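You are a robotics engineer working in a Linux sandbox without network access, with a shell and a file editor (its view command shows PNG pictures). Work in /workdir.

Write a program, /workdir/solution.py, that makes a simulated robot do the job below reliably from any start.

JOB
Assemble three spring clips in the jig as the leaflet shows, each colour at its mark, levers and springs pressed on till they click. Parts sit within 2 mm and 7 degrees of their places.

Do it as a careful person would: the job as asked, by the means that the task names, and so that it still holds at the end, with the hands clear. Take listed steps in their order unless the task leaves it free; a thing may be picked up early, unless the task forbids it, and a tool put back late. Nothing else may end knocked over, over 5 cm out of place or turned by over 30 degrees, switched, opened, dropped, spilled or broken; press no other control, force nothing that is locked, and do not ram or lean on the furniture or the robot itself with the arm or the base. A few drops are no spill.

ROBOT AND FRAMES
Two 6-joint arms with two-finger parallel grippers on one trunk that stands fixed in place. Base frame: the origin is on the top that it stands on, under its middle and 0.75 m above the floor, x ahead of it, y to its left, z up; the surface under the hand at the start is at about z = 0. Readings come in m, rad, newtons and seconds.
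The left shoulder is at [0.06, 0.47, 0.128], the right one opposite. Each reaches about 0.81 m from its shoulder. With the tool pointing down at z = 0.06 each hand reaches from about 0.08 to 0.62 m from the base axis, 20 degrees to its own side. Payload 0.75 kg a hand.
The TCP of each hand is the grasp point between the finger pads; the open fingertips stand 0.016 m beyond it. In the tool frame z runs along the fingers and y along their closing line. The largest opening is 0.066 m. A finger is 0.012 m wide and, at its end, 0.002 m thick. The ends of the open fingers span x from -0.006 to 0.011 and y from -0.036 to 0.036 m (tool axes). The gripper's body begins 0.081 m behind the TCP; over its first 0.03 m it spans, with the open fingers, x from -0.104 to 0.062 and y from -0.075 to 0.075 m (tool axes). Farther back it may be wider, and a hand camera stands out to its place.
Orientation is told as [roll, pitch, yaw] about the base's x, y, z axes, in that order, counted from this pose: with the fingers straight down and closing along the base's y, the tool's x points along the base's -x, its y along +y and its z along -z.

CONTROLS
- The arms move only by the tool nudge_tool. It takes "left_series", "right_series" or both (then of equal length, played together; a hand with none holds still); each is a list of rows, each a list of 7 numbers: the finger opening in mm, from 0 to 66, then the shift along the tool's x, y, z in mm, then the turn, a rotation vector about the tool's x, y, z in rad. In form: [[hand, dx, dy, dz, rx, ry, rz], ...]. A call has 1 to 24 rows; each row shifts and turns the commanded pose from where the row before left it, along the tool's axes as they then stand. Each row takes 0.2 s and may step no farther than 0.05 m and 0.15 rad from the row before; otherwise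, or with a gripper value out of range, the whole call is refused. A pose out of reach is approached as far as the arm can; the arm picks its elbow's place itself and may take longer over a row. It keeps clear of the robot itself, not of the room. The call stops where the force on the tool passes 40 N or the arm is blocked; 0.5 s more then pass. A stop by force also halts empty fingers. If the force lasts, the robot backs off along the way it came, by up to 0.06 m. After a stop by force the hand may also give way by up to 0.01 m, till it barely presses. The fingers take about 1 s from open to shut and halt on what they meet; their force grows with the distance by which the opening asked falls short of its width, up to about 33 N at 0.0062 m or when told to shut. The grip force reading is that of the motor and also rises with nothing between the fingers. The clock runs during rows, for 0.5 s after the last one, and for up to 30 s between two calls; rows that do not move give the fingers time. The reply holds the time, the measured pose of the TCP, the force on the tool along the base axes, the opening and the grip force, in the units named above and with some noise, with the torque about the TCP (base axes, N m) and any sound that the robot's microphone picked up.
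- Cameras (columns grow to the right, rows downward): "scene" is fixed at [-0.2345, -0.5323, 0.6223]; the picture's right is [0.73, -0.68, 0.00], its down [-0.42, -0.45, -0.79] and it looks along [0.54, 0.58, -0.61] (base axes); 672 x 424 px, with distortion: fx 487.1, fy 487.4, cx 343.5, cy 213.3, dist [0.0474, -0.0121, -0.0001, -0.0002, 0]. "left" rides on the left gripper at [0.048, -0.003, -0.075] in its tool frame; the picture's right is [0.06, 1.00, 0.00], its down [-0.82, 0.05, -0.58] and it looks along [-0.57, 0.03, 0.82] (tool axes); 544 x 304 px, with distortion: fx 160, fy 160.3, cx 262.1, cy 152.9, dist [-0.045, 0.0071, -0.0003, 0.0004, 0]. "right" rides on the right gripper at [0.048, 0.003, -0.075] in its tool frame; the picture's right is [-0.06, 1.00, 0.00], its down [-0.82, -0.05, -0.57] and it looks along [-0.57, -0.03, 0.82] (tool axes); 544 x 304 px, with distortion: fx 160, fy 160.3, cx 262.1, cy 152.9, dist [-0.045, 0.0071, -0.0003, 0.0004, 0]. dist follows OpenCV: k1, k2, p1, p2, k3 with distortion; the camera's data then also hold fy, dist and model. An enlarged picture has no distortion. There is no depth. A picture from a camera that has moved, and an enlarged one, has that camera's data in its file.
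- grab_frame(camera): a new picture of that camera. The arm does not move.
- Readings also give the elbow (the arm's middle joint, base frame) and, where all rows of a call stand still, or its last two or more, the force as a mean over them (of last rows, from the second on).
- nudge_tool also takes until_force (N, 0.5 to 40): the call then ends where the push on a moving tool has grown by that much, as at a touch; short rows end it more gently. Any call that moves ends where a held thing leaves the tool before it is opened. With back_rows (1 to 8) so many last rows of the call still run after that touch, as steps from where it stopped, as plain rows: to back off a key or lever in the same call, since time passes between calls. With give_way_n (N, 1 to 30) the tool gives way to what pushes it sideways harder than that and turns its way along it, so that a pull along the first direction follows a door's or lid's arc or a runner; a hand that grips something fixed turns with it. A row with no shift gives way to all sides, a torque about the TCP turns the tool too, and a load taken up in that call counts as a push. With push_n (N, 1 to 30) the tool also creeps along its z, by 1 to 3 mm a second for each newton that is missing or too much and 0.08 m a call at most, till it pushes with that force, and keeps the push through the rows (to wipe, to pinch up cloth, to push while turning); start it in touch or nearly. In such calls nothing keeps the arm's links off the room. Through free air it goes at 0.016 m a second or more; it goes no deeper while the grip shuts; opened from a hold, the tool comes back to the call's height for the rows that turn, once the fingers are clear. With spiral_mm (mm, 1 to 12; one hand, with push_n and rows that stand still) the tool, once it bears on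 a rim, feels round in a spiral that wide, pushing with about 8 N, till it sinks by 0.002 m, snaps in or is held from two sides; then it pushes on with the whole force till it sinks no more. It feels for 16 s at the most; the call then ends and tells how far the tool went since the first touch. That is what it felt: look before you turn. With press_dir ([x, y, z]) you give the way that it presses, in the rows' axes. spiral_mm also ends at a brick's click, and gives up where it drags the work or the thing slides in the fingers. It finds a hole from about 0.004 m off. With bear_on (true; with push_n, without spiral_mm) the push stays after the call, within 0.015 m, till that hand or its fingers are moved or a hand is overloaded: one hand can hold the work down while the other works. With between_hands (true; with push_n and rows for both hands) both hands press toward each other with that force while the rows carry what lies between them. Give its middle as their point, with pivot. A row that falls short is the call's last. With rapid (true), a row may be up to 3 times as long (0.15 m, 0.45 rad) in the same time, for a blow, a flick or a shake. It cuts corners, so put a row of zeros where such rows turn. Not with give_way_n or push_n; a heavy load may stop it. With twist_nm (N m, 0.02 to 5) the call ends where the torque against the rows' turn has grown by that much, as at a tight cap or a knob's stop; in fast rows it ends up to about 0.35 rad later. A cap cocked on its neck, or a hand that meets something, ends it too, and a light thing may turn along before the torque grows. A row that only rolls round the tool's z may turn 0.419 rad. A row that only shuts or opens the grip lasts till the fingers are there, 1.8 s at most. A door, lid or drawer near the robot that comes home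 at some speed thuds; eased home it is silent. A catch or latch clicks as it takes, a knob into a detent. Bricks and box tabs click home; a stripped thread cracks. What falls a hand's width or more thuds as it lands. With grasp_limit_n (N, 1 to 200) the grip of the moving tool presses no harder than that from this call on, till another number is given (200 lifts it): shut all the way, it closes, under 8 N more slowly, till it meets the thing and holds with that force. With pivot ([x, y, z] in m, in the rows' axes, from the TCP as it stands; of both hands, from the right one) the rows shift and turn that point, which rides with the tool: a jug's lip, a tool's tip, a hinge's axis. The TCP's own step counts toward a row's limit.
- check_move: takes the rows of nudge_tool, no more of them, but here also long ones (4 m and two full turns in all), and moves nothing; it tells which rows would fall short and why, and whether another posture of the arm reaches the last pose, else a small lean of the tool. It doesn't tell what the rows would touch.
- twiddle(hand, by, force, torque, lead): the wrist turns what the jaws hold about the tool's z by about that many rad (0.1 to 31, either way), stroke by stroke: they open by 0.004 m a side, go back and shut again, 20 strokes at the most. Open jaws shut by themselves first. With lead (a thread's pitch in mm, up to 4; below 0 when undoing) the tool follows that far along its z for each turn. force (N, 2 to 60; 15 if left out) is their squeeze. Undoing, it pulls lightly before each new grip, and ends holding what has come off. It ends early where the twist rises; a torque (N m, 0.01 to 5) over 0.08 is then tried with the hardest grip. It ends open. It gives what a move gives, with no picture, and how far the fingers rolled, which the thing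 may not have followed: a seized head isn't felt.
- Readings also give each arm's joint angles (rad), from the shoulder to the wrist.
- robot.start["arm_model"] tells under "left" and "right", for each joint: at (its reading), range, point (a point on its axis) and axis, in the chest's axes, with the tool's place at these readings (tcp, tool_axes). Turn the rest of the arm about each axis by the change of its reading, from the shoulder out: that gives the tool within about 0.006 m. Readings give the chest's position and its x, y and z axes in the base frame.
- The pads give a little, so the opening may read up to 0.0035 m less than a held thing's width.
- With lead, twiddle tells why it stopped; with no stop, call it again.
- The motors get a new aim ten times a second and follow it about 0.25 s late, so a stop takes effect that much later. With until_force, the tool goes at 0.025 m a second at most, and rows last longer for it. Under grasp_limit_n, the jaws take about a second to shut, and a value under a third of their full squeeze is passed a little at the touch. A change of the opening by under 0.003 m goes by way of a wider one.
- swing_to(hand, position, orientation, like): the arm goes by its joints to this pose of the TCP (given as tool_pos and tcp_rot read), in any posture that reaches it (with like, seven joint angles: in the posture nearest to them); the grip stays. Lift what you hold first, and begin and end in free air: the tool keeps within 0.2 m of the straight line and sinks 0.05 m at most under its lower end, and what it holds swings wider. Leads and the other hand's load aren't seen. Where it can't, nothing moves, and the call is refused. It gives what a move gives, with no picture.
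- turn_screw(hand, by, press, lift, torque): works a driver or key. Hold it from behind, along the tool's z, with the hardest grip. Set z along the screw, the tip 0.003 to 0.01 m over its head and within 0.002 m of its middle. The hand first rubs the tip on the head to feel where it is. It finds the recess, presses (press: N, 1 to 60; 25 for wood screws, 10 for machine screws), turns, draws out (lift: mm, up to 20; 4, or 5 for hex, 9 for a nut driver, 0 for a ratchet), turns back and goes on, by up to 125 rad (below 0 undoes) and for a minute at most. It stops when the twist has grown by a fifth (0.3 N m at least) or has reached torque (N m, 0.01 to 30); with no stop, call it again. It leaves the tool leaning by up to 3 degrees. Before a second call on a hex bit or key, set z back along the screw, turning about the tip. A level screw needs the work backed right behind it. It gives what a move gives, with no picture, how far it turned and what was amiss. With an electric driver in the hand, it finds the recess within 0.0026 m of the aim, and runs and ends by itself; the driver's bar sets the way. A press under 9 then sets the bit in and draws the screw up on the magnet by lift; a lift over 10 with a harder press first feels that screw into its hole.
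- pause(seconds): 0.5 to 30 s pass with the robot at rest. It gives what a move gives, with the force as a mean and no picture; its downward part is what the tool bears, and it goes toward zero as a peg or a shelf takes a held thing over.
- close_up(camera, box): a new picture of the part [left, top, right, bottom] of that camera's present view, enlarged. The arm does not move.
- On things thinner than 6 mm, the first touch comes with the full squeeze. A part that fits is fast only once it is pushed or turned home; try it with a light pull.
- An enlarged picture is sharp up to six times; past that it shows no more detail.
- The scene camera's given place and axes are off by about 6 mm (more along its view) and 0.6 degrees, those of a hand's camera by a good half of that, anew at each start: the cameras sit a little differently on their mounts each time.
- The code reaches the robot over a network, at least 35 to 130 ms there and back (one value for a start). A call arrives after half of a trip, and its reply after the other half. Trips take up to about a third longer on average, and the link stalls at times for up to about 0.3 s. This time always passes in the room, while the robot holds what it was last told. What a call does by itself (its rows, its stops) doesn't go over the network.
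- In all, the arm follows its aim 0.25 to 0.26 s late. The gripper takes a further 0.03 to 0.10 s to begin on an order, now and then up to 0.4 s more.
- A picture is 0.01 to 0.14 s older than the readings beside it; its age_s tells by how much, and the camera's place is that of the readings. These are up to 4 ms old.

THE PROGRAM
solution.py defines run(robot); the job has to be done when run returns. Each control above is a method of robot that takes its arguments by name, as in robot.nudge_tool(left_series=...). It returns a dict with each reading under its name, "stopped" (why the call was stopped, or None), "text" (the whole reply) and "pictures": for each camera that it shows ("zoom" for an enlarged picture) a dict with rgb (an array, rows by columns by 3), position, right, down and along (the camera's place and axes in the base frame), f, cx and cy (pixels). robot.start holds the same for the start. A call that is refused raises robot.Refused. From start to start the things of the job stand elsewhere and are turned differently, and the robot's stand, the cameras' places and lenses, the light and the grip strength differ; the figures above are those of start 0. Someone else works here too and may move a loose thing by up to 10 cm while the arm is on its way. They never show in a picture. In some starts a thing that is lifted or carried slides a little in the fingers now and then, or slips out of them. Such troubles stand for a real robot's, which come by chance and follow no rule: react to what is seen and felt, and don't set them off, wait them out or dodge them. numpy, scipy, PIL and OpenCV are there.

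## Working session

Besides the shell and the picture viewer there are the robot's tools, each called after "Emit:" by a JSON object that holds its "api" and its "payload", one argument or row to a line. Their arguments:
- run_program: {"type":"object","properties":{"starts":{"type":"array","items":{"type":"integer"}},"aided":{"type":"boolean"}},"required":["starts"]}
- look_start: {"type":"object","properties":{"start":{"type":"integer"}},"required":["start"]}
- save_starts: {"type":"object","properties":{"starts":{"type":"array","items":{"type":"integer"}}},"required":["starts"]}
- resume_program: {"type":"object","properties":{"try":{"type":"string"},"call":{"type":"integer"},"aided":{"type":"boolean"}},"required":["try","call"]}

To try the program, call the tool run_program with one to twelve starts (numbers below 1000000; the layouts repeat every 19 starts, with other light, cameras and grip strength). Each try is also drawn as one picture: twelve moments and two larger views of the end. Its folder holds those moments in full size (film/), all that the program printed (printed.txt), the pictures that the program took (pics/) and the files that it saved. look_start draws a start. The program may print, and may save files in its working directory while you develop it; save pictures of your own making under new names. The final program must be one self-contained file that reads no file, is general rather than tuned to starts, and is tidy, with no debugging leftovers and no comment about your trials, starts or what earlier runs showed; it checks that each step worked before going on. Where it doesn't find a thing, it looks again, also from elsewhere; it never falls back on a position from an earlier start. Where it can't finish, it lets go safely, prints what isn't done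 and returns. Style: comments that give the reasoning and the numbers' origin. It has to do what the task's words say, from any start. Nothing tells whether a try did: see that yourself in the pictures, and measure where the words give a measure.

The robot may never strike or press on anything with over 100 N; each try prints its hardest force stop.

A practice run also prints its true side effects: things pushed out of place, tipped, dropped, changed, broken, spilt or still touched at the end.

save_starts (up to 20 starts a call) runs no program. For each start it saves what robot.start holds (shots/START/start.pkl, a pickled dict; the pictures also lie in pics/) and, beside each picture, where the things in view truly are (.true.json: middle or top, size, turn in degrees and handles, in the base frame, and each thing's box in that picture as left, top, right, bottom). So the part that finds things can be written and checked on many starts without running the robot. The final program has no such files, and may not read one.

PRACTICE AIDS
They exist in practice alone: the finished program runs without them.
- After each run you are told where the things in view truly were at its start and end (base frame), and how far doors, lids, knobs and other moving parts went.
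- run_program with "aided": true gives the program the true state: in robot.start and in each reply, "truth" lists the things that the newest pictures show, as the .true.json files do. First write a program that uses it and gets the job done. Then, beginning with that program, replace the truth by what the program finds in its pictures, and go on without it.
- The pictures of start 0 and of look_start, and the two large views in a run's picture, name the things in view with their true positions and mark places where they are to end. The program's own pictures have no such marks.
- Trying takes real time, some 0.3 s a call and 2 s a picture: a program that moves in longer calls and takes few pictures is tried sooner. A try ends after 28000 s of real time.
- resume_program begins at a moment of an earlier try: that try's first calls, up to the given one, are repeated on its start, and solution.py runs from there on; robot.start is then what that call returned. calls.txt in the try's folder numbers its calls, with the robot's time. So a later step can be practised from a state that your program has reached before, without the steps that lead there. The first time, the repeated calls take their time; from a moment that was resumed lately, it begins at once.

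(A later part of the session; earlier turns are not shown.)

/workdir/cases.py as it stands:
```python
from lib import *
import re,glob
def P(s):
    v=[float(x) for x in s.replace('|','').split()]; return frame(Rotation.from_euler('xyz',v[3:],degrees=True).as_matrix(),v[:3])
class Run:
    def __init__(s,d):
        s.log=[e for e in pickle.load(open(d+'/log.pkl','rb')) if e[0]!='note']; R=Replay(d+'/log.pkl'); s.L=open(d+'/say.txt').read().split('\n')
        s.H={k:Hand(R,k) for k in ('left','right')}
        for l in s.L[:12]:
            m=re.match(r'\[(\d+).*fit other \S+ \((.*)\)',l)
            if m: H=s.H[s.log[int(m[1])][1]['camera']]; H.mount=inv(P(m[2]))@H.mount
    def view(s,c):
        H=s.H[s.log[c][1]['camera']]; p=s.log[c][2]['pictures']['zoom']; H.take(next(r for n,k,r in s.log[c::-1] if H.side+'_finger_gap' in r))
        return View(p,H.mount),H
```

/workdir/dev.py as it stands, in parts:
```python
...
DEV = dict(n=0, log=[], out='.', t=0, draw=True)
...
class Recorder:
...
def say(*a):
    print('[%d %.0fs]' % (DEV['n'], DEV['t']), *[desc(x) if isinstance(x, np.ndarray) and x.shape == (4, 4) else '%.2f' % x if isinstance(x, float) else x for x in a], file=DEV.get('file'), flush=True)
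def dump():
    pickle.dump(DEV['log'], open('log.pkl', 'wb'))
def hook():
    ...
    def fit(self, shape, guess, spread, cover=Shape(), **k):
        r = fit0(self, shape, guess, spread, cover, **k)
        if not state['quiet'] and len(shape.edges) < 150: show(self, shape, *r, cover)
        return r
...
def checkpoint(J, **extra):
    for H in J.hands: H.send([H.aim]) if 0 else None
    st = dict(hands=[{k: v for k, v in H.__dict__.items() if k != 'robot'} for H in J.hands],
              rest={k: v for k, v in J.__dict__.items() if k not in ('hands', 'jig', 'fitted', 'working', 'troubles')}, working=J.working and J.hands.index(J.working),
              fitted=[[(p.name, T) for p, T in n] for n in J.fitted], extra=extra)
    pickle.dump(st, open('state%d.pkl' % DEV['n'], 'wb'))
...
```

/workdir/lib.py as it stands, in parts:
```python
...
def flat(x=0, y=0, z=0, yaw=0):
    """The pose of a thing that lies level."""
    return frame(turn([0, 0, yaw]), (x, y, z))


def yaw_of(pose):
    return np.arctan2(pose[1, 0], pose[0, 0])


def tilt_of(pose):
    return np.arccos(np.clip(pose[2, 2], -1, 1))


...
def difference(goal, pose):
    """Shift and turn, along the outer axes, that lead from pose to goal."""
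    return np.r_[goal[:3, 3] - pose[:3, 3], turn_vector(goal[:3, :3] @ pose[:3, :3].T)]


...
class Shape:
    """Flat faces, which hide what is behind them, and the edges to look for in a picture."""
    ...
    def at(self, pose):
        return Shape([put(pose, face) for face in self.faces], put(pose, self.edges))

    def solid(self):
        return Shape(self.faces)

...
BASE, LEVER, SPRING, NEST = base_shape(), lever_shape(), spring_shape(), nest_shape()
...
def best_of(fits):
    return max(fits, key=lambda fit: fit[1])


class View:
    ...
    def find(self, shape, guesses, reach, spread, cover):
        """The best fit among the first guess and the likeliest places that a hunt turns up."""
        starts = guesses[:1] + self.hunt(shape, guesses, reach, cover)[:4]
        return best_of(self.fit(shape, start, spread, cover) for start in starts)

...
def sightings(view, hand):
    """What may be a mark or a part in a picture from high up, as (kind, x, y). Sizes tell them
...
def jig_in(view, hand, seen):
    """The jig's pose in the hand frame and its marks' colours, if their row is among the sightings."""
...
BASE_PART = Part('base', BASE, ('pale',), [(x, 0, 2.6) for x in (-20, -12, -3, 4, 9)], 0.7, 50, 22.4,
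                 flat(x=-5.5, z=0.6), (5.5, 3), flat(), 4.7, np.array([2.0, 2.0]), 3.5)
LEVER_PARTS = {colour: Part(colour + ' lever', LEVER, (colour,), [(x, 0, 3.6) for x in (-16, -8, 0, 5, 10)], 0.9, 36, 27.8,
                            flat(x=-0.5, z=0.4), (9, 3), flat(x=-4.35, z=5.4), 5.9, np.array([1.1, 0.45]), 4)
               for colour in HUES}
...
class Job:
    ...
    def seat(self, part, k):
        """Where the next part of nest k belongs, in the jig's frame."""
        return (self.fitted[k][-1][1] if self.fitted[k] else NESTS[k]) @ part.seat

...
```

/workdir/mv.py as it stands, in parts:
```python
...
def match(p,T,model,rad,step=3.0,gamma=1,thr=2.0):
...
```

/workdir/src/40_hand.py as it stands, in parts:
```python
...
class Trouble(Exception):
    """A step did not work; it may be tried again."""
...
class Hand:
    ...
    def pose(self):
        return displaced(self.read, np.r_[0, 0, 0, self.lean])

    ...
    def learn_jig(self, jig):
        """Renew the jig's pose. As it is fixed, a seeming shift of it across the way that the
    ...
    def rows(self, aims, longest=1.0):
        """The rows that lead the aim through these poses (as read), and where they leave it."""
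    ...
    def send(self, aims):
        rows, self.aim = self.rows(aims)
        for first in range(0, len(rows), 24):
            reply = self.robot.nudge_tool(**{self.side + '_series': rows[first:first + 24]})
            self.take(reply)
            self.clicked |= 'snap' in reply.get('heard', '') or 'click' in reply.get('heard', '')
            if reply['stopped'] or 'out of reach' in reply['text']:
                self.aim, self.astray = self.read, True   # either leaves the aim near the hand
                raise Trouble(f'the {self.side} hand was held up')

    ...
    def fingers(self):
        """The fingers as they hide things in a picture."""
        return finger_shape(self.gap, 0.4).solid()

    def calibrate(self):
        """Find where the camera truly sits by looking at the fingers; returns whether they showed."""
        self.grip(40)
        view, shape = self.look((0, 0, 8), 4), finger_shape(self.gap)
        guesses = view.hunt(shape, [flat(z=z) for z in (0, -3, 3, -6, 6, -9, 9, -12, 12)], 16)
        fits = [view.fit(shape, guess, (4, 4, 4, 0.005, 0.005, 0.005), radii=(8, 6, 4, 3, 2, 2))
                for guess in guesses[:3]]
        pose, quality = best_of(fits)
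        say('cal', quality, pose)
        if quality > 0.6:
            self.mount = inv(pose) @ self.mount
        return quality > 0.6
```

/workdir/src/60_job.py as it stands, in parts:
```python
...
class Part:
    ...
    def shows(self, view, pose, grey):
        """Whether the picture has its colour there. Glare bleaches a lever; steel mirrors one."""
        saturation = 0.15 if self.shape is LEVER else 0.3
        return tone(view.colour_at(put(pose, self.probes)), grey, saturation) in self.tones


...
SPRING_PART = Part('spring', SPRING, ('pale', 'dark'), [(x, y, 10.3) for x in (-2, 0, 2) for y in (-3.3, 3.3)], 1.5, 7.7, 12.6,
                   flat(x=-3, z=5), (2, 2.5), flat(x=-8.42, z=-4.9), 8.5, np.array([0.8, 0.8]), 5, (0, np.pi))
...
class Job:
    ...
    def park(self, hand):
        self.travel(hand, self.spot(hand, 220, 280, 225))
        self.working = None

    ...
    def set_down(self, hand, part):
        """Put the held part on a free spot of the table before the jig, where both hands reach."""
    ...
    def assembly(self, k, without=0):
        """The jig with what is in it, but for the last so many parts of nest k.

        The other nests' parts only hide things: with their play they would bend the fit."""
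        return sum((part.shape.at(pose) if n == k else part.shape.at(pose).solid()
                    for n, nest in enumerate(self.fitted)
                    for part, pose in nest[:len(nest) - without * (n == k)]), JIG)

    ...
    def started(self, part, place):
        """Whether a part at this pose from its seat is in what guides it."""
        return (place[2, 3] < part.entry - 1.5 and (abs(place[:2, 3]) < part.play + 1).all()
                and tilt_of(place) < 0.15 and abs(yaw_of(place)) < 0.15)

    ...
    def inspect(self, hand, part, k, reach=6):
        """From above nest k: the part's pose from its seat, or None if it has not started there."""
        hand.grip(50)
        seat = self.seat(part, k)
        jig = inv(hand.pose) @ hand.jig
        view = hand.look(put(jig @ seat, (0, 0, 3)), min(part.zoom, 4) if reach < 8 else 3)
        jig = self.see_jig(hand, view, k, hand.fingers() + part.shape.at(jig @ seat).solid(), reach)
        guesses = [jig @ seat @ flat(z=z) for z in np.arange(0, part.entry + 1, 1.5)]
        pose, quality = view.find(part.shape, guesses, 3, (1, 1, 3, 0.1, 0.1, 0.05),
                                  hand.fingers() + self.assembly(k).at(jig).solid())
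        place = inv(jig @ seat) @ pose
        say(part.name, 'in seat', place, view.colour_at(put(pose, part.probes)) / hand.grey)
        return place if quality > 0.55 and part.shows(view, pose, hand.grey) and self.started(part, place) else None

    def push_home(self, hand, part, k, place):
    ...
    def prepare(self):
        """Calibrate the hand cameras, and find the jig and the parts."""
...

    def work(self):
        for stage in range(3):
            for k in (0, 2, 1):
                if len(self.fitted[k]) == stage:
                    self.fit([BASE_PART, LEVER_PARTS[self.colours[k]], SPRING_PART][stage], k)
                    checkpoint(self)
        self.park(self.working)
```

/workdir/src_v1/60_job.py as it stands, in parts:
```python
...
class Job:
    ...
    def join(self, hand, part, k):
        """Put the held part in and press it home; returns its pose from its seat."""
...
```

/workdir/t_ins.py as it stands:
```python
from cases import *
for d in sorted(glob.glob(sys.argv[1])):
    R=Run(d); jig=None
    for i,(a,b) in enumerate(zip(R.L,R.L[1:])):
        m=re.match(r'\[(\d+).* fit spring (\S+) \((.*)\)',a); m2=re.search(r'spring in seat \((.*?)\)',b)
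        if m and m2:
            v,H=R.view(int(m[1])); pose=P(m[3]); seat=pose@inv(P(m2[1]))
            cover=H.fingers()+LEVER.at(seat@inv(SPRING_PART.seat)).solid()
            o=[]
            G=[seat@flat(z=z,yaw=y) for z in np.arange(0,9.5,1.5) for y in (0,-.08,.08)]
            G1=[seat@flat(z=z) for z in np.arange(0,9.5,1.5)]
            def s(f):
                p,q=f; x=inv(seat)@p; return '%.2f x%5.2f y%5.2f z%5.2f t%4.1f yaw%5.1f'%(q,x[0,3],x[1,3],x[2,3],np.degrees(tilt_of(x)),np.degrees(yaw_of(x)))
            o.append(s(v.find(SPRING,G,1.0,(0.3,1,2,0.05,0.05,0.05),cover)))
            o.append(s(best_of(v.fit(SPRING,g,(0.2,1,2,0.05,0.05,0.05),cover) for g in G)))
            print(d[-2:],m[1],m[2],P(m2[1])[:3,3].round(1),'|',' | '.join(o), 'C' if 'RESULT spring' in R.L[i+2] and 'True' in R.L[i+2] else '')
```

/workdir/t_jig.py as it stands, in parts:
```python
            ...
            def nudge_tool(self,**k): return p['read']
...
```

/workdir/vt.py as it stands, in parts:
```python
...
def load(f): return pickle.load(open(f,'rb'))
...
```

```bash
cd /workdir && python3 - <<'EOF'
s=open('cases.py').read()
s=s.replace("""for l in s.L[:12]:""","for l in s.L[:40]:").replace(r"""r'\[(\d+).*fit other \S+ \((.*)\)'""",r"""r'\[(\d+).*\] cal (?:0.[6-9]\d|1.00) \((.*)\)'""")
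open('cases.py','w').write(s)
EOF
head -12 runs/027_start12/say.txt; python3 t_ins.py 'runs/027*'
```

```text
[4 5s]   fit other 0.90 (-4.61 4.56 -0.57 | -0.2 0.0 -0.1)
[4 5s]   fit other 0.90 (-4.61 4.56 -0.57 | -0.2 0.0 -0.1)
[4 5s]   fit other 0.90 (-4.61 4.56 -0.56 | -0.2 0.0 -0.1)
[4 5s] cal 0.90 (-4.61 4.56 -0.57 | -0.2 0.0 -0.1)
[8 10s]   fit other 0.89 (-1.64 -0.15 -2.87 | 0.2 0.3 0.1)
[8 10s]   fit other 0.89 (-1.64 -0.15 -2.87 | 0.2 0.3 0.1)
[8 10s]   fit other 0.89 (-1.65 -0.15 -2.86 | 0.2 0.3 0.1)
[8 10s] cal 0.89 (-1.64 -0.15 -2.87 | 0.2 0.3 0.1)
[23 29s]   jig 0.89 (282.77 -52.80 19.62 | -0.1 0.2 1.2)
[26 36s]   jig 0.88 (297.48 -41.23 9.24 | 5.6 -6.4 -4.4)
[26 36s] ('red', 'yellow', 'blue') (287.22 -49.32 12.50 | 0.2 -0.2 -3.5) (282.99 -52.65 19.72 | -0.0 0.1 1.2)
[28 40s]   fit base 0.93 (-14.23 -24.70 -81.22 | 0.2 -0.7 -26.4)
12 474 1.00 [-0.   0.1  1.2] | 1.00 x 0.00 y 0.20 z 1.05 t 0.9 yaw  0.5 | 1.00 x 0.00 y 0.20 z 1.04 t 0.9 yaw  0.5 
12 488 1.00 [-0.1 -0.1  0.3] | 1.00 x-0.02 y-0.05 z 0.14 t 0.9 yaw  0.7 | 1.00 x-0.01 y-0.06 z 0.15 t 1.0 yaw  0.8 C
12 517 0.98 [-0.8  0.3  2.4] | 1.00 x-0.96 y 0.12 z 2.65 t 0.9 yaw -2.5 | 0.98 x-0.00 y 0.23 z 0.95 t 0.9 yaw -1.7 
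12 532 1.00 [0.2 0.  1.5] | 1.00 x 0.06 y-0.06 z 1.69 t 1.2 yaw -1.4 | 1.00 x 0.03 y-0.04 z 1.72 t 1.2 yaw -1.4 
12 541 0.98 [0.  0.  0.2] | 1.00 x-0.02 y-0.18 z 0.15 t 1.0 yaw -2.2 | 1.00 x-0.04 y-0.17 z 0.24 t 1.1 yaw -2.1 C
12 577 0.88 [ 0.4 -0.4  1.4] | 0.93 x 0.45 y-0.32 z 0.97 t 3.3 yaw -0.3 | 0.89 x 0.01 y-0.01 z 1.65 t 2.5 yaw  0.8 
12 591 0.93 [-0.9  0.   0.7] | 0.93 x-1.02 y-0.09 z 0.67 t 2.1 yaw -1.7 | 0.94 x-0.08 y-0.16 z-0.77 t 4.0 yaw -1.8 C
20 295 1.00 [ 0.6 -0.1  1. ] | 1.00 x-0.02 y 0.03 z 1.88 t 1.3 yaw  1.3 | 1.00 x 0.01 y 0.04 z 1.80 t 1.4 yaw  1.3 
20 305 1.00 [-0.  -0.4  0.1] | 1.00 x-0.01 y-0.32 z 0.11 t 0.4 yaw  0.8 | 1.00 x-0.00 y-0.32 z 0.11 t 0.4 yaw  0.8 C
20 339 1.00 [0.2 0.1 1.6] | 1.00 x 0.06 y 0.07 z 1.78 t 0.2 yaw  0.9 | 1.00 x 0.03 y 0.07 z 1.84 t 0.2 yaw  0.9 
20 350 1.00 [-0.3 -0.3  0.1] | 1.00 x-0.06 y-0.38 z-0.25 t 1.0 yaw  1.0 | 1.00 x-0.03 y-0.34 z-0.29 t 1.1 yaw  1.1 C
20 385 0.93 [-0.4 -0.9  2.1] | 0.93 x-0.05 y-0.90 z 1.26 t 3.0 yaw  0.6 | 0.95 x-0.02 y-0.69 z 1.25 t 3.1 yaw  0.7 
20 396 0.95 [-0.4 -0.2 -0. ] | 0.93 x-0.13 y-0.29 z-0.54 t 3.4 yaw  1.2 | 0.93 x-0.06 y-0.27 z-0.55 t 3.7 yaw  1.3 C
21 304 0.34 [0.  1.6 7.3] | 0.69 x 1.01 y 1.01 z 6.80 t 3.2 yaw-20.0 | 0.56 x 0.10 y 1.13 z 8.46 t 2.9 yaw-18.9 
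21 308 0.39 [ 0.2 -0.2  0.9] | 0.48 x 0.99 y 0.98 z 5.58 t 1.7 yaw-10.3 | 0.43 x 0.05 y 1.00 z 7.83 t 1.9 yaw-11.4 
21 349 0.53 [ 0.2 -0.3  0.7] | 0.37 x 1.08 y 2.32 z 7.36 t 2.6 yaw-16.1 | 0.37 x-0.03 y-0.80 z 1.21 t 1.8 yaw -4.4 
22 324 0.98 [-0.3  0.   2.2] | 0.98 x 0.02 y-0.09 z 1.45 t 1.1 yaw  0.1 | 0.98 x-0.00 y 0.13 z 1.45 t 1.5 yaw  0.9 
22 336 0.95 [-0.1  0.1  0.5] | 0.97 x-0.54 y 0.21 z 1.23 t 1.4 yaw  1.0 | 0.98 x-0.02 y-0.16 z 0.33 t 1.2 yaw -0.4 C
22 390 1.00 [0.2 0.1 1.5] | 1.00 x 0.01 y 0.01 z 1.85 t 0.8 yaw -0.5 | 1.00 x 0.03 y 0.02 z 1.77 t 0.8 yaw -0.5 
22 406 1.00 [-0.  -0.1  1.2] | 1.00 x-0.00 y 0.08 z 1.09 t 1.5 yaw  4.3 | 1.00 x-0.00 y 0.08 z 1.12 t 1.6 yaw  4.3 
22 444 0.98 [ 0.  -0.5  1.5] | 0.98 x 0.42 y-1.11 z 0.67 t 2.0 yaw -4.2 | 1.00 x-0.05 y-0.78 z 1.55 t 2.1 yaw -3.3 
22 468 0.98 [0.2 0.2 1.3] | 0.98 x 0.04 y 0.05 z 1.48 t 1.7 yaw -4.9 | 0.98 x 0.02 y 0.05 z 1.50 t 1.7 yaw -5.0 
22 472 1.00 [0.  0.2 1.5] | 1.00 x 0.50 y-0.27 z 0.49 t 1.6 yaw -5.8 | 1.00 x 0.00 y-0.15 z 1.32 t 1.0 yaw -5.6 
22 484 0.98 [-0.3  0.4  0.9] | 0.98 x 0.01 y 0.24 z 0.42 t 1.7 yaw -4.8 | 0.98 x 0.01 y 0.23 z 0.45 t 1.6 yaw -4.8 C
24 282 1.00 [0.  0.8 0.7] | 1.00 x 0.00 y 0.83 z 0.72 t 1.2 yaw -0.3 | 1.00 x 0.00 y 0.83 z 0.73 t 1.2 yaw -0.3 
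24 293 1.00 [-0.  0.  0.] | 1.00 x-0.01 y-0.02 z-0.02 t 0.6 yaw -0.2 | 1.00 x-0.01 y-0.00 z-0.01 t 0.7 yaw -0.3 C
24 319 0.98 [-0.5  0.4  1.9] | 0.98 x-0.01 y 0.20 z 0.98 t 1.4 yaw -3.0 | 0.98 x-0.00 y 0.19 z 0.97 t 1.4 yaw -3.0 
24 336 1.00 [0.1 0.  1.2] | 1.00 x 0.46 y-0.46 z 0.40 t 1.6 yaw -3.2 | 1.00 x-0.02 y-0.31 z 1.19 t 0.8 yaw -3.1 
24 345 0.98 [-1.2 -0.   1.9] | 1.00 x-0.96 y 0.01 z 1.47 t 0.9 yaw -2.4 | 1.00 x-0.06 y-0.03 z 0.16 t 1.3 yaw -2.2 C
24 374 0.93 [-0.4 -0.3  2. ] | 0.95 x 0.44 y-0.42 z 0.57 t 3.0 yaw  0.7 | 0.95 x-0.06 y-0.20 z 1.54 t 2.4 yaw  1.0 
24 387 0.95 [-0.1 -0.1  0.6] | 0.98 x-0.03 y-0.02 z 0.32 t 1.7 yaw  0.4 | 1.00 x-0.08 y-0.21 z 0.62 t 2.4 yaw -0.5 C
32 327 1.00 [-0.3 -0.5  1.5] | 1.00 x 0.45 y-0.42 z 0.32 t 1.9 yaw  4.7 | 1.00 x-0.04 y-0.59 z 1.13 t 2.0 yaw  4.1 
32 337 1.00 [-0.1 -0.2  0.3] | 1.00 x-0.02 y-0.20 z 0.19 t 0.4 yaw  5.2 | 1.00 x-0.01 y-0.19 z 0.16 t 0.4 yaw  5.2 C
32 390 0.20 [-0.8 -1.   7.1] | 0.16 x-0.01 y 1.54 z 8.69 t 0.3 yaw  0.1 | 0.21 x-0.07 y 0.64 z 7.83 t 0.5 yaw  5.6 
32 420 1.00 [ 0.1 -0.   1.3] | 1.00 x 0.05 y-0.06 z 1.35 t 0.4 yaw -0.0 | 1.00 x 0.02 y-0.06 z 1.40 t 0.4 yaw -0.0 
32 435 1.00 [0.  0.  0.1] | 1.00 x-0.01 y-0.05 z 0.07 t 0.6 yaw  0.0 | 1.00 x-0.00 y-0.05 z 0.06 t 0.6 yaw  0.0 C
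34 291 0.96 [ 0.2 -0.5  2. ] | 0.98 x 0.01 y-0.40 z 2.13 t 1.4 yaw  1.7 | 0.98 x-0.00 y-0.33 z 2.14 t 1.3 yaw  1.9 
34 306 1.00 [ 0.  -0.6  0.4] | 1.00 x-0.01 y-0.46 z 0.43 t 1.1 yaw  1.5 | 1.00 x-0.00 y-0.45 z 0.40 t 1.1 yaw  1.5 C
34 346 1.00 [ 0.2 -0.1  1.5] | 0.98 x 0.04 y-0.28 z 1.67 t 1.5 yaw -0.2 | 0.98 x-0.04 y-0.48 z 1.81 t 1.5 yaw -1.2 
34 357 1.00 [-0.8  0.1  1.7] | 1.00 x-0.02 y 0.02 z 0.29 t 1.2 yaw -0.5 | 1.00 x-0.02 y 0.24 z 0.32 t 1.7 yaw  0.3 C
34 388 0.78 [ 0.2 -0.   1.9] | 0.83 x 0.46 y 0.03 z 1.21 t 2.9 yaw  1.3 | 0.85 x-0.03 y 0.21 z 2.14 t 2.8 yaw  1.4 
34 399 0.87 [-1.9  0.1  3.6] | 0.88 x-0.02 y-0.01 z 0.46 t 1.7 yaw  0.2 | 0.88 x-0.03 y-0.21 z 0.39 t 1.9 yaw -0.7 
34 403 0.97 [-0.  -0.1  0.5] | 1.00 x-0.01 y-0.07 z 0.22 t 1.3 yaw  0.0 | 1.00 x-0.03 y-0.26 z 0.25 t 1.6 yaw -1.6 C
36 319 0.91 [ 0.2 -0.1  1.8] | 0.95 x-0.02 y 0.12 z 2.02 t 1.9 yaw  1.1 | 0.93 x-0.04 y 0.12 z 2.11 t 1.9 yaw  1.1 
36 332 0.98 [ 0.1 -0.3  0.8] | 0.98 x-0.01 y-0.28 z 0.76 t 2.0 yaw  0.9 | 0.98 x-0.00 y-0.27 z 0.75 t 2.0 yaw  0.9 C
36 367 1.00 [ 0.3 -0.2  0.7] | 1.00 x 0.01 y-0.06 z 1.07 t 0.8 yaw  0.4 | 1.00 x 0.01 y-0.05 z 1.08 t 0.8 yaw  0.4 
36 377 1.00 [-0.1  0.   0.1] | 1.00 x-0.03 y-0.03 z-0.11 t 0.4 yaw  0.2 | 1.00 x-0.01 y-0.03 z-0.16 t 0.4 yaw  0.3 C
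36 417 0.90 [-1.3 -0.3  4.2] | 0.86 x 0.45 y-0.55 z 1.01 t 3.2 yaw  0.1 | 0.86 x-0.04 y-0.59 z 1.75 t 2.3 yaw -0.7 
36 432 0.93 [0.1 0.1 1.8] | 0.95 x 0.02 y-0.10 z 1.67 t 2.4 yaw -2.4 | 0.95 x 0.01 y-0.08 z 1.81 t 2.6 yaw -2.4 
36 446 0.91 [-0.  -0.1  0.5] | 0.97 x-0.48 y-0.54 z 1.00 t 1.3 yaw -3.1 | 0.95 x-0.06 y-0.53 z 0.32 t 2.0 yaw -3.0 C
```

```bash
cd /workdir && cat > t_ins2.py <<'EOF'
from cases import *
import time
for d in sorted(glob.glob(sys.argv[1])):
    R=Run(d); jig=None
    for i,(a,b) in enumerate(zip(R.L,R.L[1:])):
        m=re.match(r'\[(\d+).* fit (base|lever) (\S+) \((.*)\)',a); m2=re.search(r'(base|lever) in seat \((.*?)\)',b)
        if m and m2:
            part=BASE_PART if m[2]=='base' else LEVER_PARTS['red']
            v,H=R.view(int(m[1])); pose=P(m[4]); old=P(m2[2]); seat=pose@inv(old)
            nest=seat@inv(part.seat)
            cover=H.fingers()+NEST.at(nest).solid()+(BASE.at(nest).solid() if m[2]=='lever' else Shape())
            G=[seat@flat(z=z,yaw=y) for z in np.arange(0,part.entry+1,1.5) for y in (0,-.08,.08)]
            def s(f):
                p,q=f; x=inv(seat)@p; return '%.2f x%5.2f y%5.2f z%5.2f t%4.1f yaw%5.1f'%(q,x[0,3],x[1,3],x[2,3],np.degrees(tilt_of(x)),np.degrees(yaw_of(x)))
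            t=time.time(); f=best_of(v.fit(part.shape,g,(1,1,2,0.05,0.05,0.05),cover) for g in G)
            if abs(difference(f[0],pose)[:3]).max()>0.25 or abs(f[1]-float(m[3]))>0.05 or old[2,3]>0.6:
              print(d[-2:],m[1],m[2],s((pose,float(m[3]))),'|',s(f), 'C' if 'RESULT' in R.L[i+2] and 'True' in R.L[i+2] else '','%.1fs'%(time.time()-t))
EOF
python3 t_ins2.py 'runs/027*'
```

```text
20 146 base 0.82 x 0.44 y 0.09 z-0.46 t 1.1 yaw -0.2 | 0.84 x 0.82 y 0.10 z-0.68 t 0.2 yaw -0.2  0.4s
21 53 base 0.82 x-0.11 y-0.28 z-0.24 t 0.7 yaw  0.1 | 0.87 x 0.43 y-0.25 z-0.87 t 0.6 yaw  0.2  0.3s
21 105 base 0.77 x 0.31 y 0.46 z-0.28 t 0.9 yaw  0.2 | 0.85 x 0.82 y 0.43 z-0.75 t 0.6 yaw  0.1  0.3s
21 135 base 0.82 x 0.07 y-0.28 z-0.19 t 1.1 yaw  0.1 | 0.86 x 0.55 y-0.25 z-0.53 t 0.6 yaw  0.2  0.4s
22 82 base 0.75 x-0.24 y 0.04 z 0.02 t 0.3 yaw -0.3 | 0.77 x 0.30 y 0.03 z-0.59 t 0.6 yaw -0.4  0.5s
25 307 lever 0.38 x-2.50 y-0.88 z-2.15 t21.3 yaw  1.4 | 0.37 x 1.56 y 0.26 z 5.04 t 1.9 yaw  0.8  0.5s
33 55 base 0.80 x 0.02 y 0.21 z-0.24 t 0.9 yaw  0.2 | 0.86 x 0.51 y 0.20 z-0.68 t 0.3 yaw  0.2  0.6s
33 338 lever 0.33 x-4.11 y-0.09 z 7.00 t 2.2 yaw -1.6 | 0.33 x 0.92 y 0.25 z 5.23 t 1.1 yaw  0.9  0.4s
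36 160 base 0.72 x-0.17 y 0.26 z 0.61 t 0.4 yaw -0.1 | 0.72 x-0.18 y 0.27 z 0.59 t 0.5 yaw -0.1  0.4s
```

```bash
cd /workdir && sed -i 's/o.append(s(v.find(SPRING,G,1.0,(0.3,1,2,0.05,0.05,0.05),cover)))/o.append(s(v.find(SPRING,G,0,(0.2,1,3,0.1,0.1,0.05),cover)))/' t_ins.py && python3 t_ins.py 'runs/027*' | cut -c1-8,28-
```

```text
12 474 1] | 1.00 x-0.00 y 0.16 z 1.12 t 1.1 yaw  0.4 | 1.00 x 0.00 y 0.20 z 1.04 t 0.9 yaw  0.5 
12 488 1] | 1.00 x-0.01 y-0.10 z 0.13 t 1.1 yaw  0.6 | 1.00 x-0.01 y-0.06 z 0.15 t 1.0 yaw  0.8 C
12 517 0] | 0.98 x-0.01 y 0.26 z 1.02 t 1.1 yaw -1.7 | 0.98 x-0.00 y 0.23 z 0.95 t 0.9 yaw -1.7 
12 532 1 1.00 x 0.02 y 0.04 z 1.81 t 1.7 yaw -1.2 | 1.00 x 0.03 y-0.04 z 1.72 t 1.2 yaw -1.4 
12 541 0 0.98 x 0.00 y 0.04 z 0.19 t 1.1 yaw -1.4 | 1.00 x-0.04 y-0.17 z 0.24 t 1.1 yaw -2.1 C
12 577 0] | 0.91 x-0.01 y 0.20 z 1.97 t 3.6 yaw  0.9 | 0.89 x 0.01 y-0.01 z 1.65 t 2.5 yaw  0.8 
12 591 0] | 0.90 x-0.02 y 0.06 z-0.64 t 4.6 yaw -1.1 | 0.94 x-0.08 y-0.16 z-0.77 t 4.0 yaw -1.8 C
20 295 1] | 0.98 x-0.03 y-0.39 z 1.96 t 1.0 yaw -0.0 | 1.00 x 0.01 y 0.04 z 1.80 t 1.4 yaw  1.3 
20 305 1] | 1.00 x-0.00 y-0.36 z 0.11 t 0.6 yaw  0.7 | 1.00 x-0.00 y-0.32 z 0.11 t 0.4 yaw  0.8 C
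20 339 1 1.00 x 0.01 y 0.11 z 1.90 t 0.1 yaw  0.9 | 1.00 x 0.03 y 0.07 z 1.84 t 0.2 yaw  0.9 
20 350 1] | 1.00 x-0.02 y-0.34 z-0.27 t 1.2 yaw  1.1 | 1.00 x-0.03 y-0.34 z-0.29 t 1.1 yaw  1.1 C
20 385 0] | 0.89 x-0.08 y-0.86 z 1.62 t 3.6 yaw -0.2 | 0.95 x-0.02 y-0.69 z 1.25 t 3.1 yaw  0.7 
20 396 0] | 0.95 x-0.02 y-0.27 z-0.48 t 4.1 yaw  1.3 | 0.93 x-0.06 y-0.27 z-0.55 t 3.7 yaw  1.3 C
21 304 0 0.55 x 0.01 y 0.51 z 7.61 t 0.4 yaw-17.9 | 0.56 x 0.10 y 1.13 z 8.46 t 2.9 yaw-18.9 
21 308 0] | 0.45 x 0.07 y 1.28 z 7.56 t 3.7 yaw-11.3 | 0.43 x 0.05 y 1.00 z 7.83 t 1.9 yaw-11.4 
21 349 0] | 0.53 x 0.01 y-0.32 z 0.76 t 3.1 yaw -0.3 | 0.37 x-0.03 y-0.80 z 1.21 t 1.8 yaw -4.4 
22 324 0] | 0.98 x 0.01 y-0.08 z 1.56 t 1.2 yaw  0.2 | 0.98 x-0.00 y 0.13 z 1.45 t 1.5 yaw  0.9 
22 336 0] | 0.97 x-0.01 y 0.07 z 0.34 t 1.5 yaw  0.4 | 0.98 x-0.02 y-0.16 z 0.33 t 1.2 yaw -0.4 C
22 390 1 1.00 x 0.01 y 0.19 z 1.87 t 1.6 yaw -0.1 | 1.00 x 0.03 y 0.02 z 1.77 t 0.8 yaw -0.5 
22 406 1] | 1.00 x-0.00 y-0.02 z 1.21 t 2.1 yaw  4.0 | 1.00 x-0.00 y 0.08 z 1.12 t 1.6 yaw  4.3 
22 444 0] | 0.98 x 0.00 y-0.50 z 1.55 t 3.5 yaw -2.8 | 1.00 x-0.05 y-0.78 z 1.55 t 2.1 yaw -3.3 
22 468 0 0.98 x-0.01 y-0.07 z 1.65 t 1.4 yaw -5.6 | 0.98 x 0.02 y 0.05 z 1.50 t 1.7 yaw -5.0 
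22 472 1 1.00 x-0.00 y-0.03 z 1.52 t 1.7 yaw -5.5 | 1.00 x 0.00 y-0.15 z 1.32 t 1.0 yaw -5.6 
22 484 0] | 0.98 x 0.01 y 0.02 z 0.42 t 1.2 yaw -5.4 | 0.98 x 0.01 y 0.23 z 0.45 t 1.6 yaw -4.8 C
24 282 1 1.00 x 0.00 y 0.78 z 0.75 t 1.4 yaw -0.5 | 1.00 x 0.00 y 0.83 z 0.73 t 1.2 yaw -0.3 
24 293 1 1.00 x-0.00 y 0.05 z-0.02 t 0.9 yaw -0.1 | 1.00 x-0.01 y-0.00 z-0.01 t 0.7 yaw -0.3 C
24 319 0] | 0.98 x-0.00 y 0.01 z 0.97 t 1.2 yaw -3.6 | 0.98 x-0.00 y 0.19 z 0.97 t 1.4 yaw -3.0 
24 336 1 1.00 x 0.01 y 0.08 z 1.28 t 2.6 yaw -2.1 | 1.00 x-0.02 y-0.31 z 1.19 t 0.8 yaw -3.1 
24 345 0] | 0.98 x-0.01 y-0.11 z-0.05 t 1.0 yaw -2.1 | 1.00 x-0.06 y-0.03 z 0.16 t 1.3 yaw -2.2 C
24 374 0] | 0.93 x-0.00 y-0.25 z 1.41 t 2.5 yaw  0.9 | 0.95 x-0.06 y-0.20 z 1.54 t 2.4 yaw  1.0 
24 387 0] | 0.98 x-0.04 y-0.40 z 0.50 t 3.1 yaw -0.8 | 1.00 x-0.08 y-0.21 z 0.62 t 2.4 yaw -0.5 C
32 327 1] | 0.98 x 0.00 y-0.04 z 1.01 t 1.5 yaw  5.8 | 1.00 x-0.04 y-0.59 z 1.13 t 2.0 yaw  4.1 
32 337 1] | 0.98 x-0.01 y-0.26 z 0.19 t 0.8 yaw  5.1 | 1.00 x-0.01 y-0.19 z 0.16 t 0.4 yaw  5.2 C
32 390 0] | 0.28 x-0.00 y 0.84 z 8.71 t 0.2 yaw -0.0 | 0.21 x-0.07 y 0.64 z 7.83 t 0.5 yaw  5.6 
32 420 1] | 1.00 x 0.01 y-0.06 z 1.44 t 0.4 yaw  0.0 | 1.00 x 0.02 y-0.06 z 1.40 t 0.4 yaw -0.0 
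32 435 1 1.00 x-0.00 y 0.00 z 0.08 t 0.8 yaw  0.1 | 1.00 x-0.00 y-0.05 z 0.06 t 0.6 yaw  0.0 C
34 291 0] | 1.00 x 0.02 y-0.40 z 2.16 t 1.5 yaw  1.7 | 0.98 x-0.00 y-0.33 z 2.14 t 1.3 yaw  1.9 
34 306 1] | 1.00 x-0.00 y-0.44 z 0.46 t 1.3 yaw  1.5 | 1.00 x-0.00 y-0.45 z 0.40 t 1.1 yaw  1.5 C
34 346 1] | 0.98 x-0.05 y-0.58 z 1.89 t 2.0 yaw -1.5 | 0.98 x-0.04 y-0.48 z 1.81 t 1.5 yaw -1.2 
34 357 1] | 1.00 x-0.00 y 0.05 z 0.32 t 1.3 yaw -0.4 | 1.00 x-0.02 y 0.24 z 0.32 t 1.7 yaw  0.3 C
34 388 0] | 0.81 x-0.01 y 0.25 z 2.24 t 3.2 yaw  1.4 | 0.85 x-0.03 y 0.21 z 2.14 t 2.8 yaw  1.4 
34 399 0] | 0.88 x-0.03 y-0.32 z 0.56 t 2.7 yaw -0.8 | 0.88 x-0.03 y-0.21 z 0.39 t 1.9 yaw -0.7 
34 403 0] | 1.00 x-0.03 y-0.43 z 0.47 t 2.6 yaw -1.8 | 1.00 x-0.03 y-0.26 z 0.25 t 1.6 yaw -1.6 C
36 319 0] | 0.86 x-0.04 y 0.50 z 2.18 t 3.0 yaw  1.8 | 0.93 x-0.04 y 0.12 z 2.11 t 1.9 yaw  1.1 
36 332 0] | 0.98 x 0.00 y-0.27 z 0.84 t 2.2 yaw  0.9 | 0.98 x-0.00 y-0.27 z 0.75 t 2.0 yaw  0.9 C
36 367 1] | 1.00 x 0.00 y-0.03 z 1.13 t 0.9 yaw  0.4 | 1.00 x 0.01 y-0.05 z 1.08 t 0.8 yaw  0.4 
36 377 1] | 1.00 x-0.01 y-0.02 z-0.15 t 0.5 yaw  0.2 | 1.00 x-0.01 y-0.03 z-0.16 t 0.4 yaw  0.3 C
36 417 0] | 0.84 x-0.06 y-0.77 z 2.09 t 3.1 yaw -0.8 | 0.86 x-0.04 y-0.59 z 1.75 t 2.3 yaw -0.7 
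36 432 0 0.93 x-0.02 y-0.22 z 1.90 t 2.5 yaw -3.1 | 0.95 x 0.01 y-0.08 z 1.81 t 2.6 yaw -2.4 
36 446 0] | 0.95 x-0.05 y-0.55 z 0.50 t 2.4 yaw -3.1 | 0.95 x-0.06 y-0.53 z 0.32 t 2.0 yaw -3.0 C
```

```bash
cd /workdir && python3 - <<'EOF'
def sub(f,a,b,n=1):
    s=open(f).read(); assert s.count(a)>=1,(f,a); assert n!=1 or s.count(a)==1,(f,a,s.count(a)); open(f,'w').write(s.replace(a,b))
J='src/60_job.py'
sub(J,"""        guesses = [jig @ seat @ flat(z=z) for z in np.arange(0, part.entry + 1, 1.5)]
        pose, quality = view.find(part.shape, guesses, 3, (1, 1, 3, 0.1, 0.1, 0.05),
                                  hand.fingers() + self.assembly(k).at(jig).solid())
""","""        guesses = [jig @ seat @ flat(z=z, yaw=yaw)
                   for z in np.arange(0, part.entry + 1, 1.5) for yaw in (0, -0.08, 0.08)]
        # A spring that stands high looks much like one shifted along x, which its slots rule out.
        shift, slide = (0, 0.2) if part is SPRING_PART else (3, 1)
        pose, quality = view.find(part.shape, guesses, shift, (slide, 1, 3, 0.1, 0.1, 0.05),
                                  hand.fingers() + self.assembly(k).at(jig).solid())
""")
sub(J,"""        return place if quality > 0.55 and part.shows(view, pose, hand.grey) and self.started(part, place) else None
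""","""        there = quality > 0.55 and part.shows(view, pose, hand.grey)
        return place if there and self.started(part, place) else None
""")
sub(J,"""            if quality > 0.6:
                return seen @ part.seat
""","""            if quality > 0.6:
                return seen @ part.seat
            if quality < 0.3:
                raise Trouble(f'the {below.name} no longer sits in its nest')
""")
s=open(J).read()
a=s.index("    def work(self):")
s=s[:a]+'''    def work(self):
        """Follow the leaflet as far as it goes; returns what is not done."""
        undone = []
        for stage in range(3):
            for k in (0, 2, 1):
                part = [BASE_PART, LEVER_PARTS[self.colours[k]], SPRING_PART][stage]
                try:
                    if len(self.fitted[k]) < stage:
                        raise Trouble('what it goes on is missing')
                    self.fit(part, k)
                except Trouble as trouble:
                    undone.append(f'the {part.name} at the {self.colours[k]} mark ({trouble})')
                    self.free(part)
                checkpoint(self)
        return undone

    def free(self, part):
        """Empty the working hand, on the table if it can get there."""
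        hand = self.working
        for _ in range(3):
            with contextlib.suppress(Trouble):
                if hand and hand.holding:
                    self.set_down(hand, part)


def run(robot):
    job = Job(robot)
    try:
        job.prepare()
        checkpoint(job)
        undone = job.work()
    except Trouble as trouble:
        undone = [f'all three clips ({trouble})']
    if job.working:
        with contextlib.suppress(Trouble):
            job.park(job.working)
    print('Not done: ' + '; '.join(undone) if undone else 'All three clips are assembled.')
'''
open(J,'w').write(s)
H='src/40_hand.py'
sub(H,"""            reply = self.robot.nudge_tool(**{self.side + '_series': rows[first:first + 24]})
""","""            try:
                reply = self.robot.nudge_tool(**{self.side + '_series': rows[first:first + 24]})
            except self.robot.Refused as refusal:
                self.aim, self.astray = self.read, True
                raise Trouble(f'a move of the {self.side} hand was refused') from refusal
""")
open('exp.py','w').write('''run0=run
def run(robot):
    robot=Recorder(robot); hook()
    try: run0(robot)
    except Exception as e:
        import traceback; traceback.print_exc(file=DEV['file']); say('FAILED',e); print('FAILED',e)
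    finally: dump()
''')
EOF
./build.sh exp.py
```

```text
(no output)
```

```bash
cd /workdir && cat > t_sight.py <<'EOF'
# offline: sightings in all survey pictures of logged runs against the true start places
from cases import *
import json
for d in sorted(glob.glob(sys.argv[1])):
    R=Run(d); s=int(d.split('start')[1])%19
    tr=json.load(open(f'shots/{s}/pics/000_scene.true.json'))['things']
    n=0; seen=[]
    for c,(name,k,r) in enumerate(R.log[:24]):
        if name=='close_up' and k['box'][2]-k['box'][0]==272 and n<6:
            v,H=R.view(c); n+=1; f=sightings(v,H); j=jig_in(v,H,f)
            if j: H.learn_jig(j[0])
            seen+=f
    from collections import Counter
    print(d[-8:],n,dict(sorted(Counter(k for k,*_ in seen).items())))
EOF
python3 t_sight.py 'runs/027*'
```

```text
_start10 6 {'base': 5, 'blue lever': 1, 'blue mark': 4, 'red lever': 1, 'red mark': 4, 'spring': 6, 'yellow lever': 3, 'yellow mark': 4}
_start12 6 {'base': 6, 'blue lever': 2, 'blue mark': 5, 'red lever': 1, 'red mark': 5, 'spring': 7, 'yellow lever': 1, 'yellow mark': 6}
_start16 6 {'base': 6, 'blue lever': 2, 'blue mark': 3, 'red lever': 2, 'red mark': 4, 'spring': 7, 'yellow lever': 5, 'yellow mark': 6}
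_start20 6 {'base': 6, 'blue lever': 2, 'blue mark': 3, 'red lever': 2, 'red mark': 5, 'spring': 6, 'yellow lever': 6, 'yellow mark': 4}
_start21 6 {'base': 6, 'blue lever': 2, 'blue mark': 5, 'red lever': 2, 'red mark': 5, 'spring': 5, 'yellow lever': 4, 'yellow mark': 5}
_start22 6 {'base': 3, 'blue lever': 2, 'blue mark': 4, 'red lever': 2, 'red mark': 3, 'spring': 7, 'yellow lever': 2, 'yellow mark': 5}
_start24 6 {'base': 5, 'blue lever': 1, 'blue mark': 4, 'red lever': 1, 'red mark': 3, 'spring': 6, 'yellow lever': 2, 'yellow mark': 3}
_start25 6 {'base': 6, 'blue lever': 2, 'blue mark': 3, 'red lever': 2, 'red mark': 3, 'spring': 8, 'yellow lever': 4, 'yellow mark': 4}
_start32 6 {'base': 6, 'blue lever': 2, 'blue mark': 4, 'red lever': 2, 'red mark': 3, 'spring': 8, 'yellow lever': 3, 'yellow mark': 5}
_start33 6 {'base': 7, 'blue lever': 2, 'blue mark': 3, 'red lever': 1, 'red mark': 5, 'spring': 7, 'yellow lever': 3, 'yellow mark': 3}
_start34 6 {'base': 4, 'blue lever': 1, 'blue mark': 5, 'red lever': 2, 'red mark': 5, 'spring': 7, 'yellow lever': 3, 'yellow mark': 4}
_start36 6 {'base': 6, 'blue lever': 2, 'blue mark': 3, 'red lever': 1, 'red mark': 6, 'spring': 7, 'yellow lever': 4, 'yellow mark': 5}
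```

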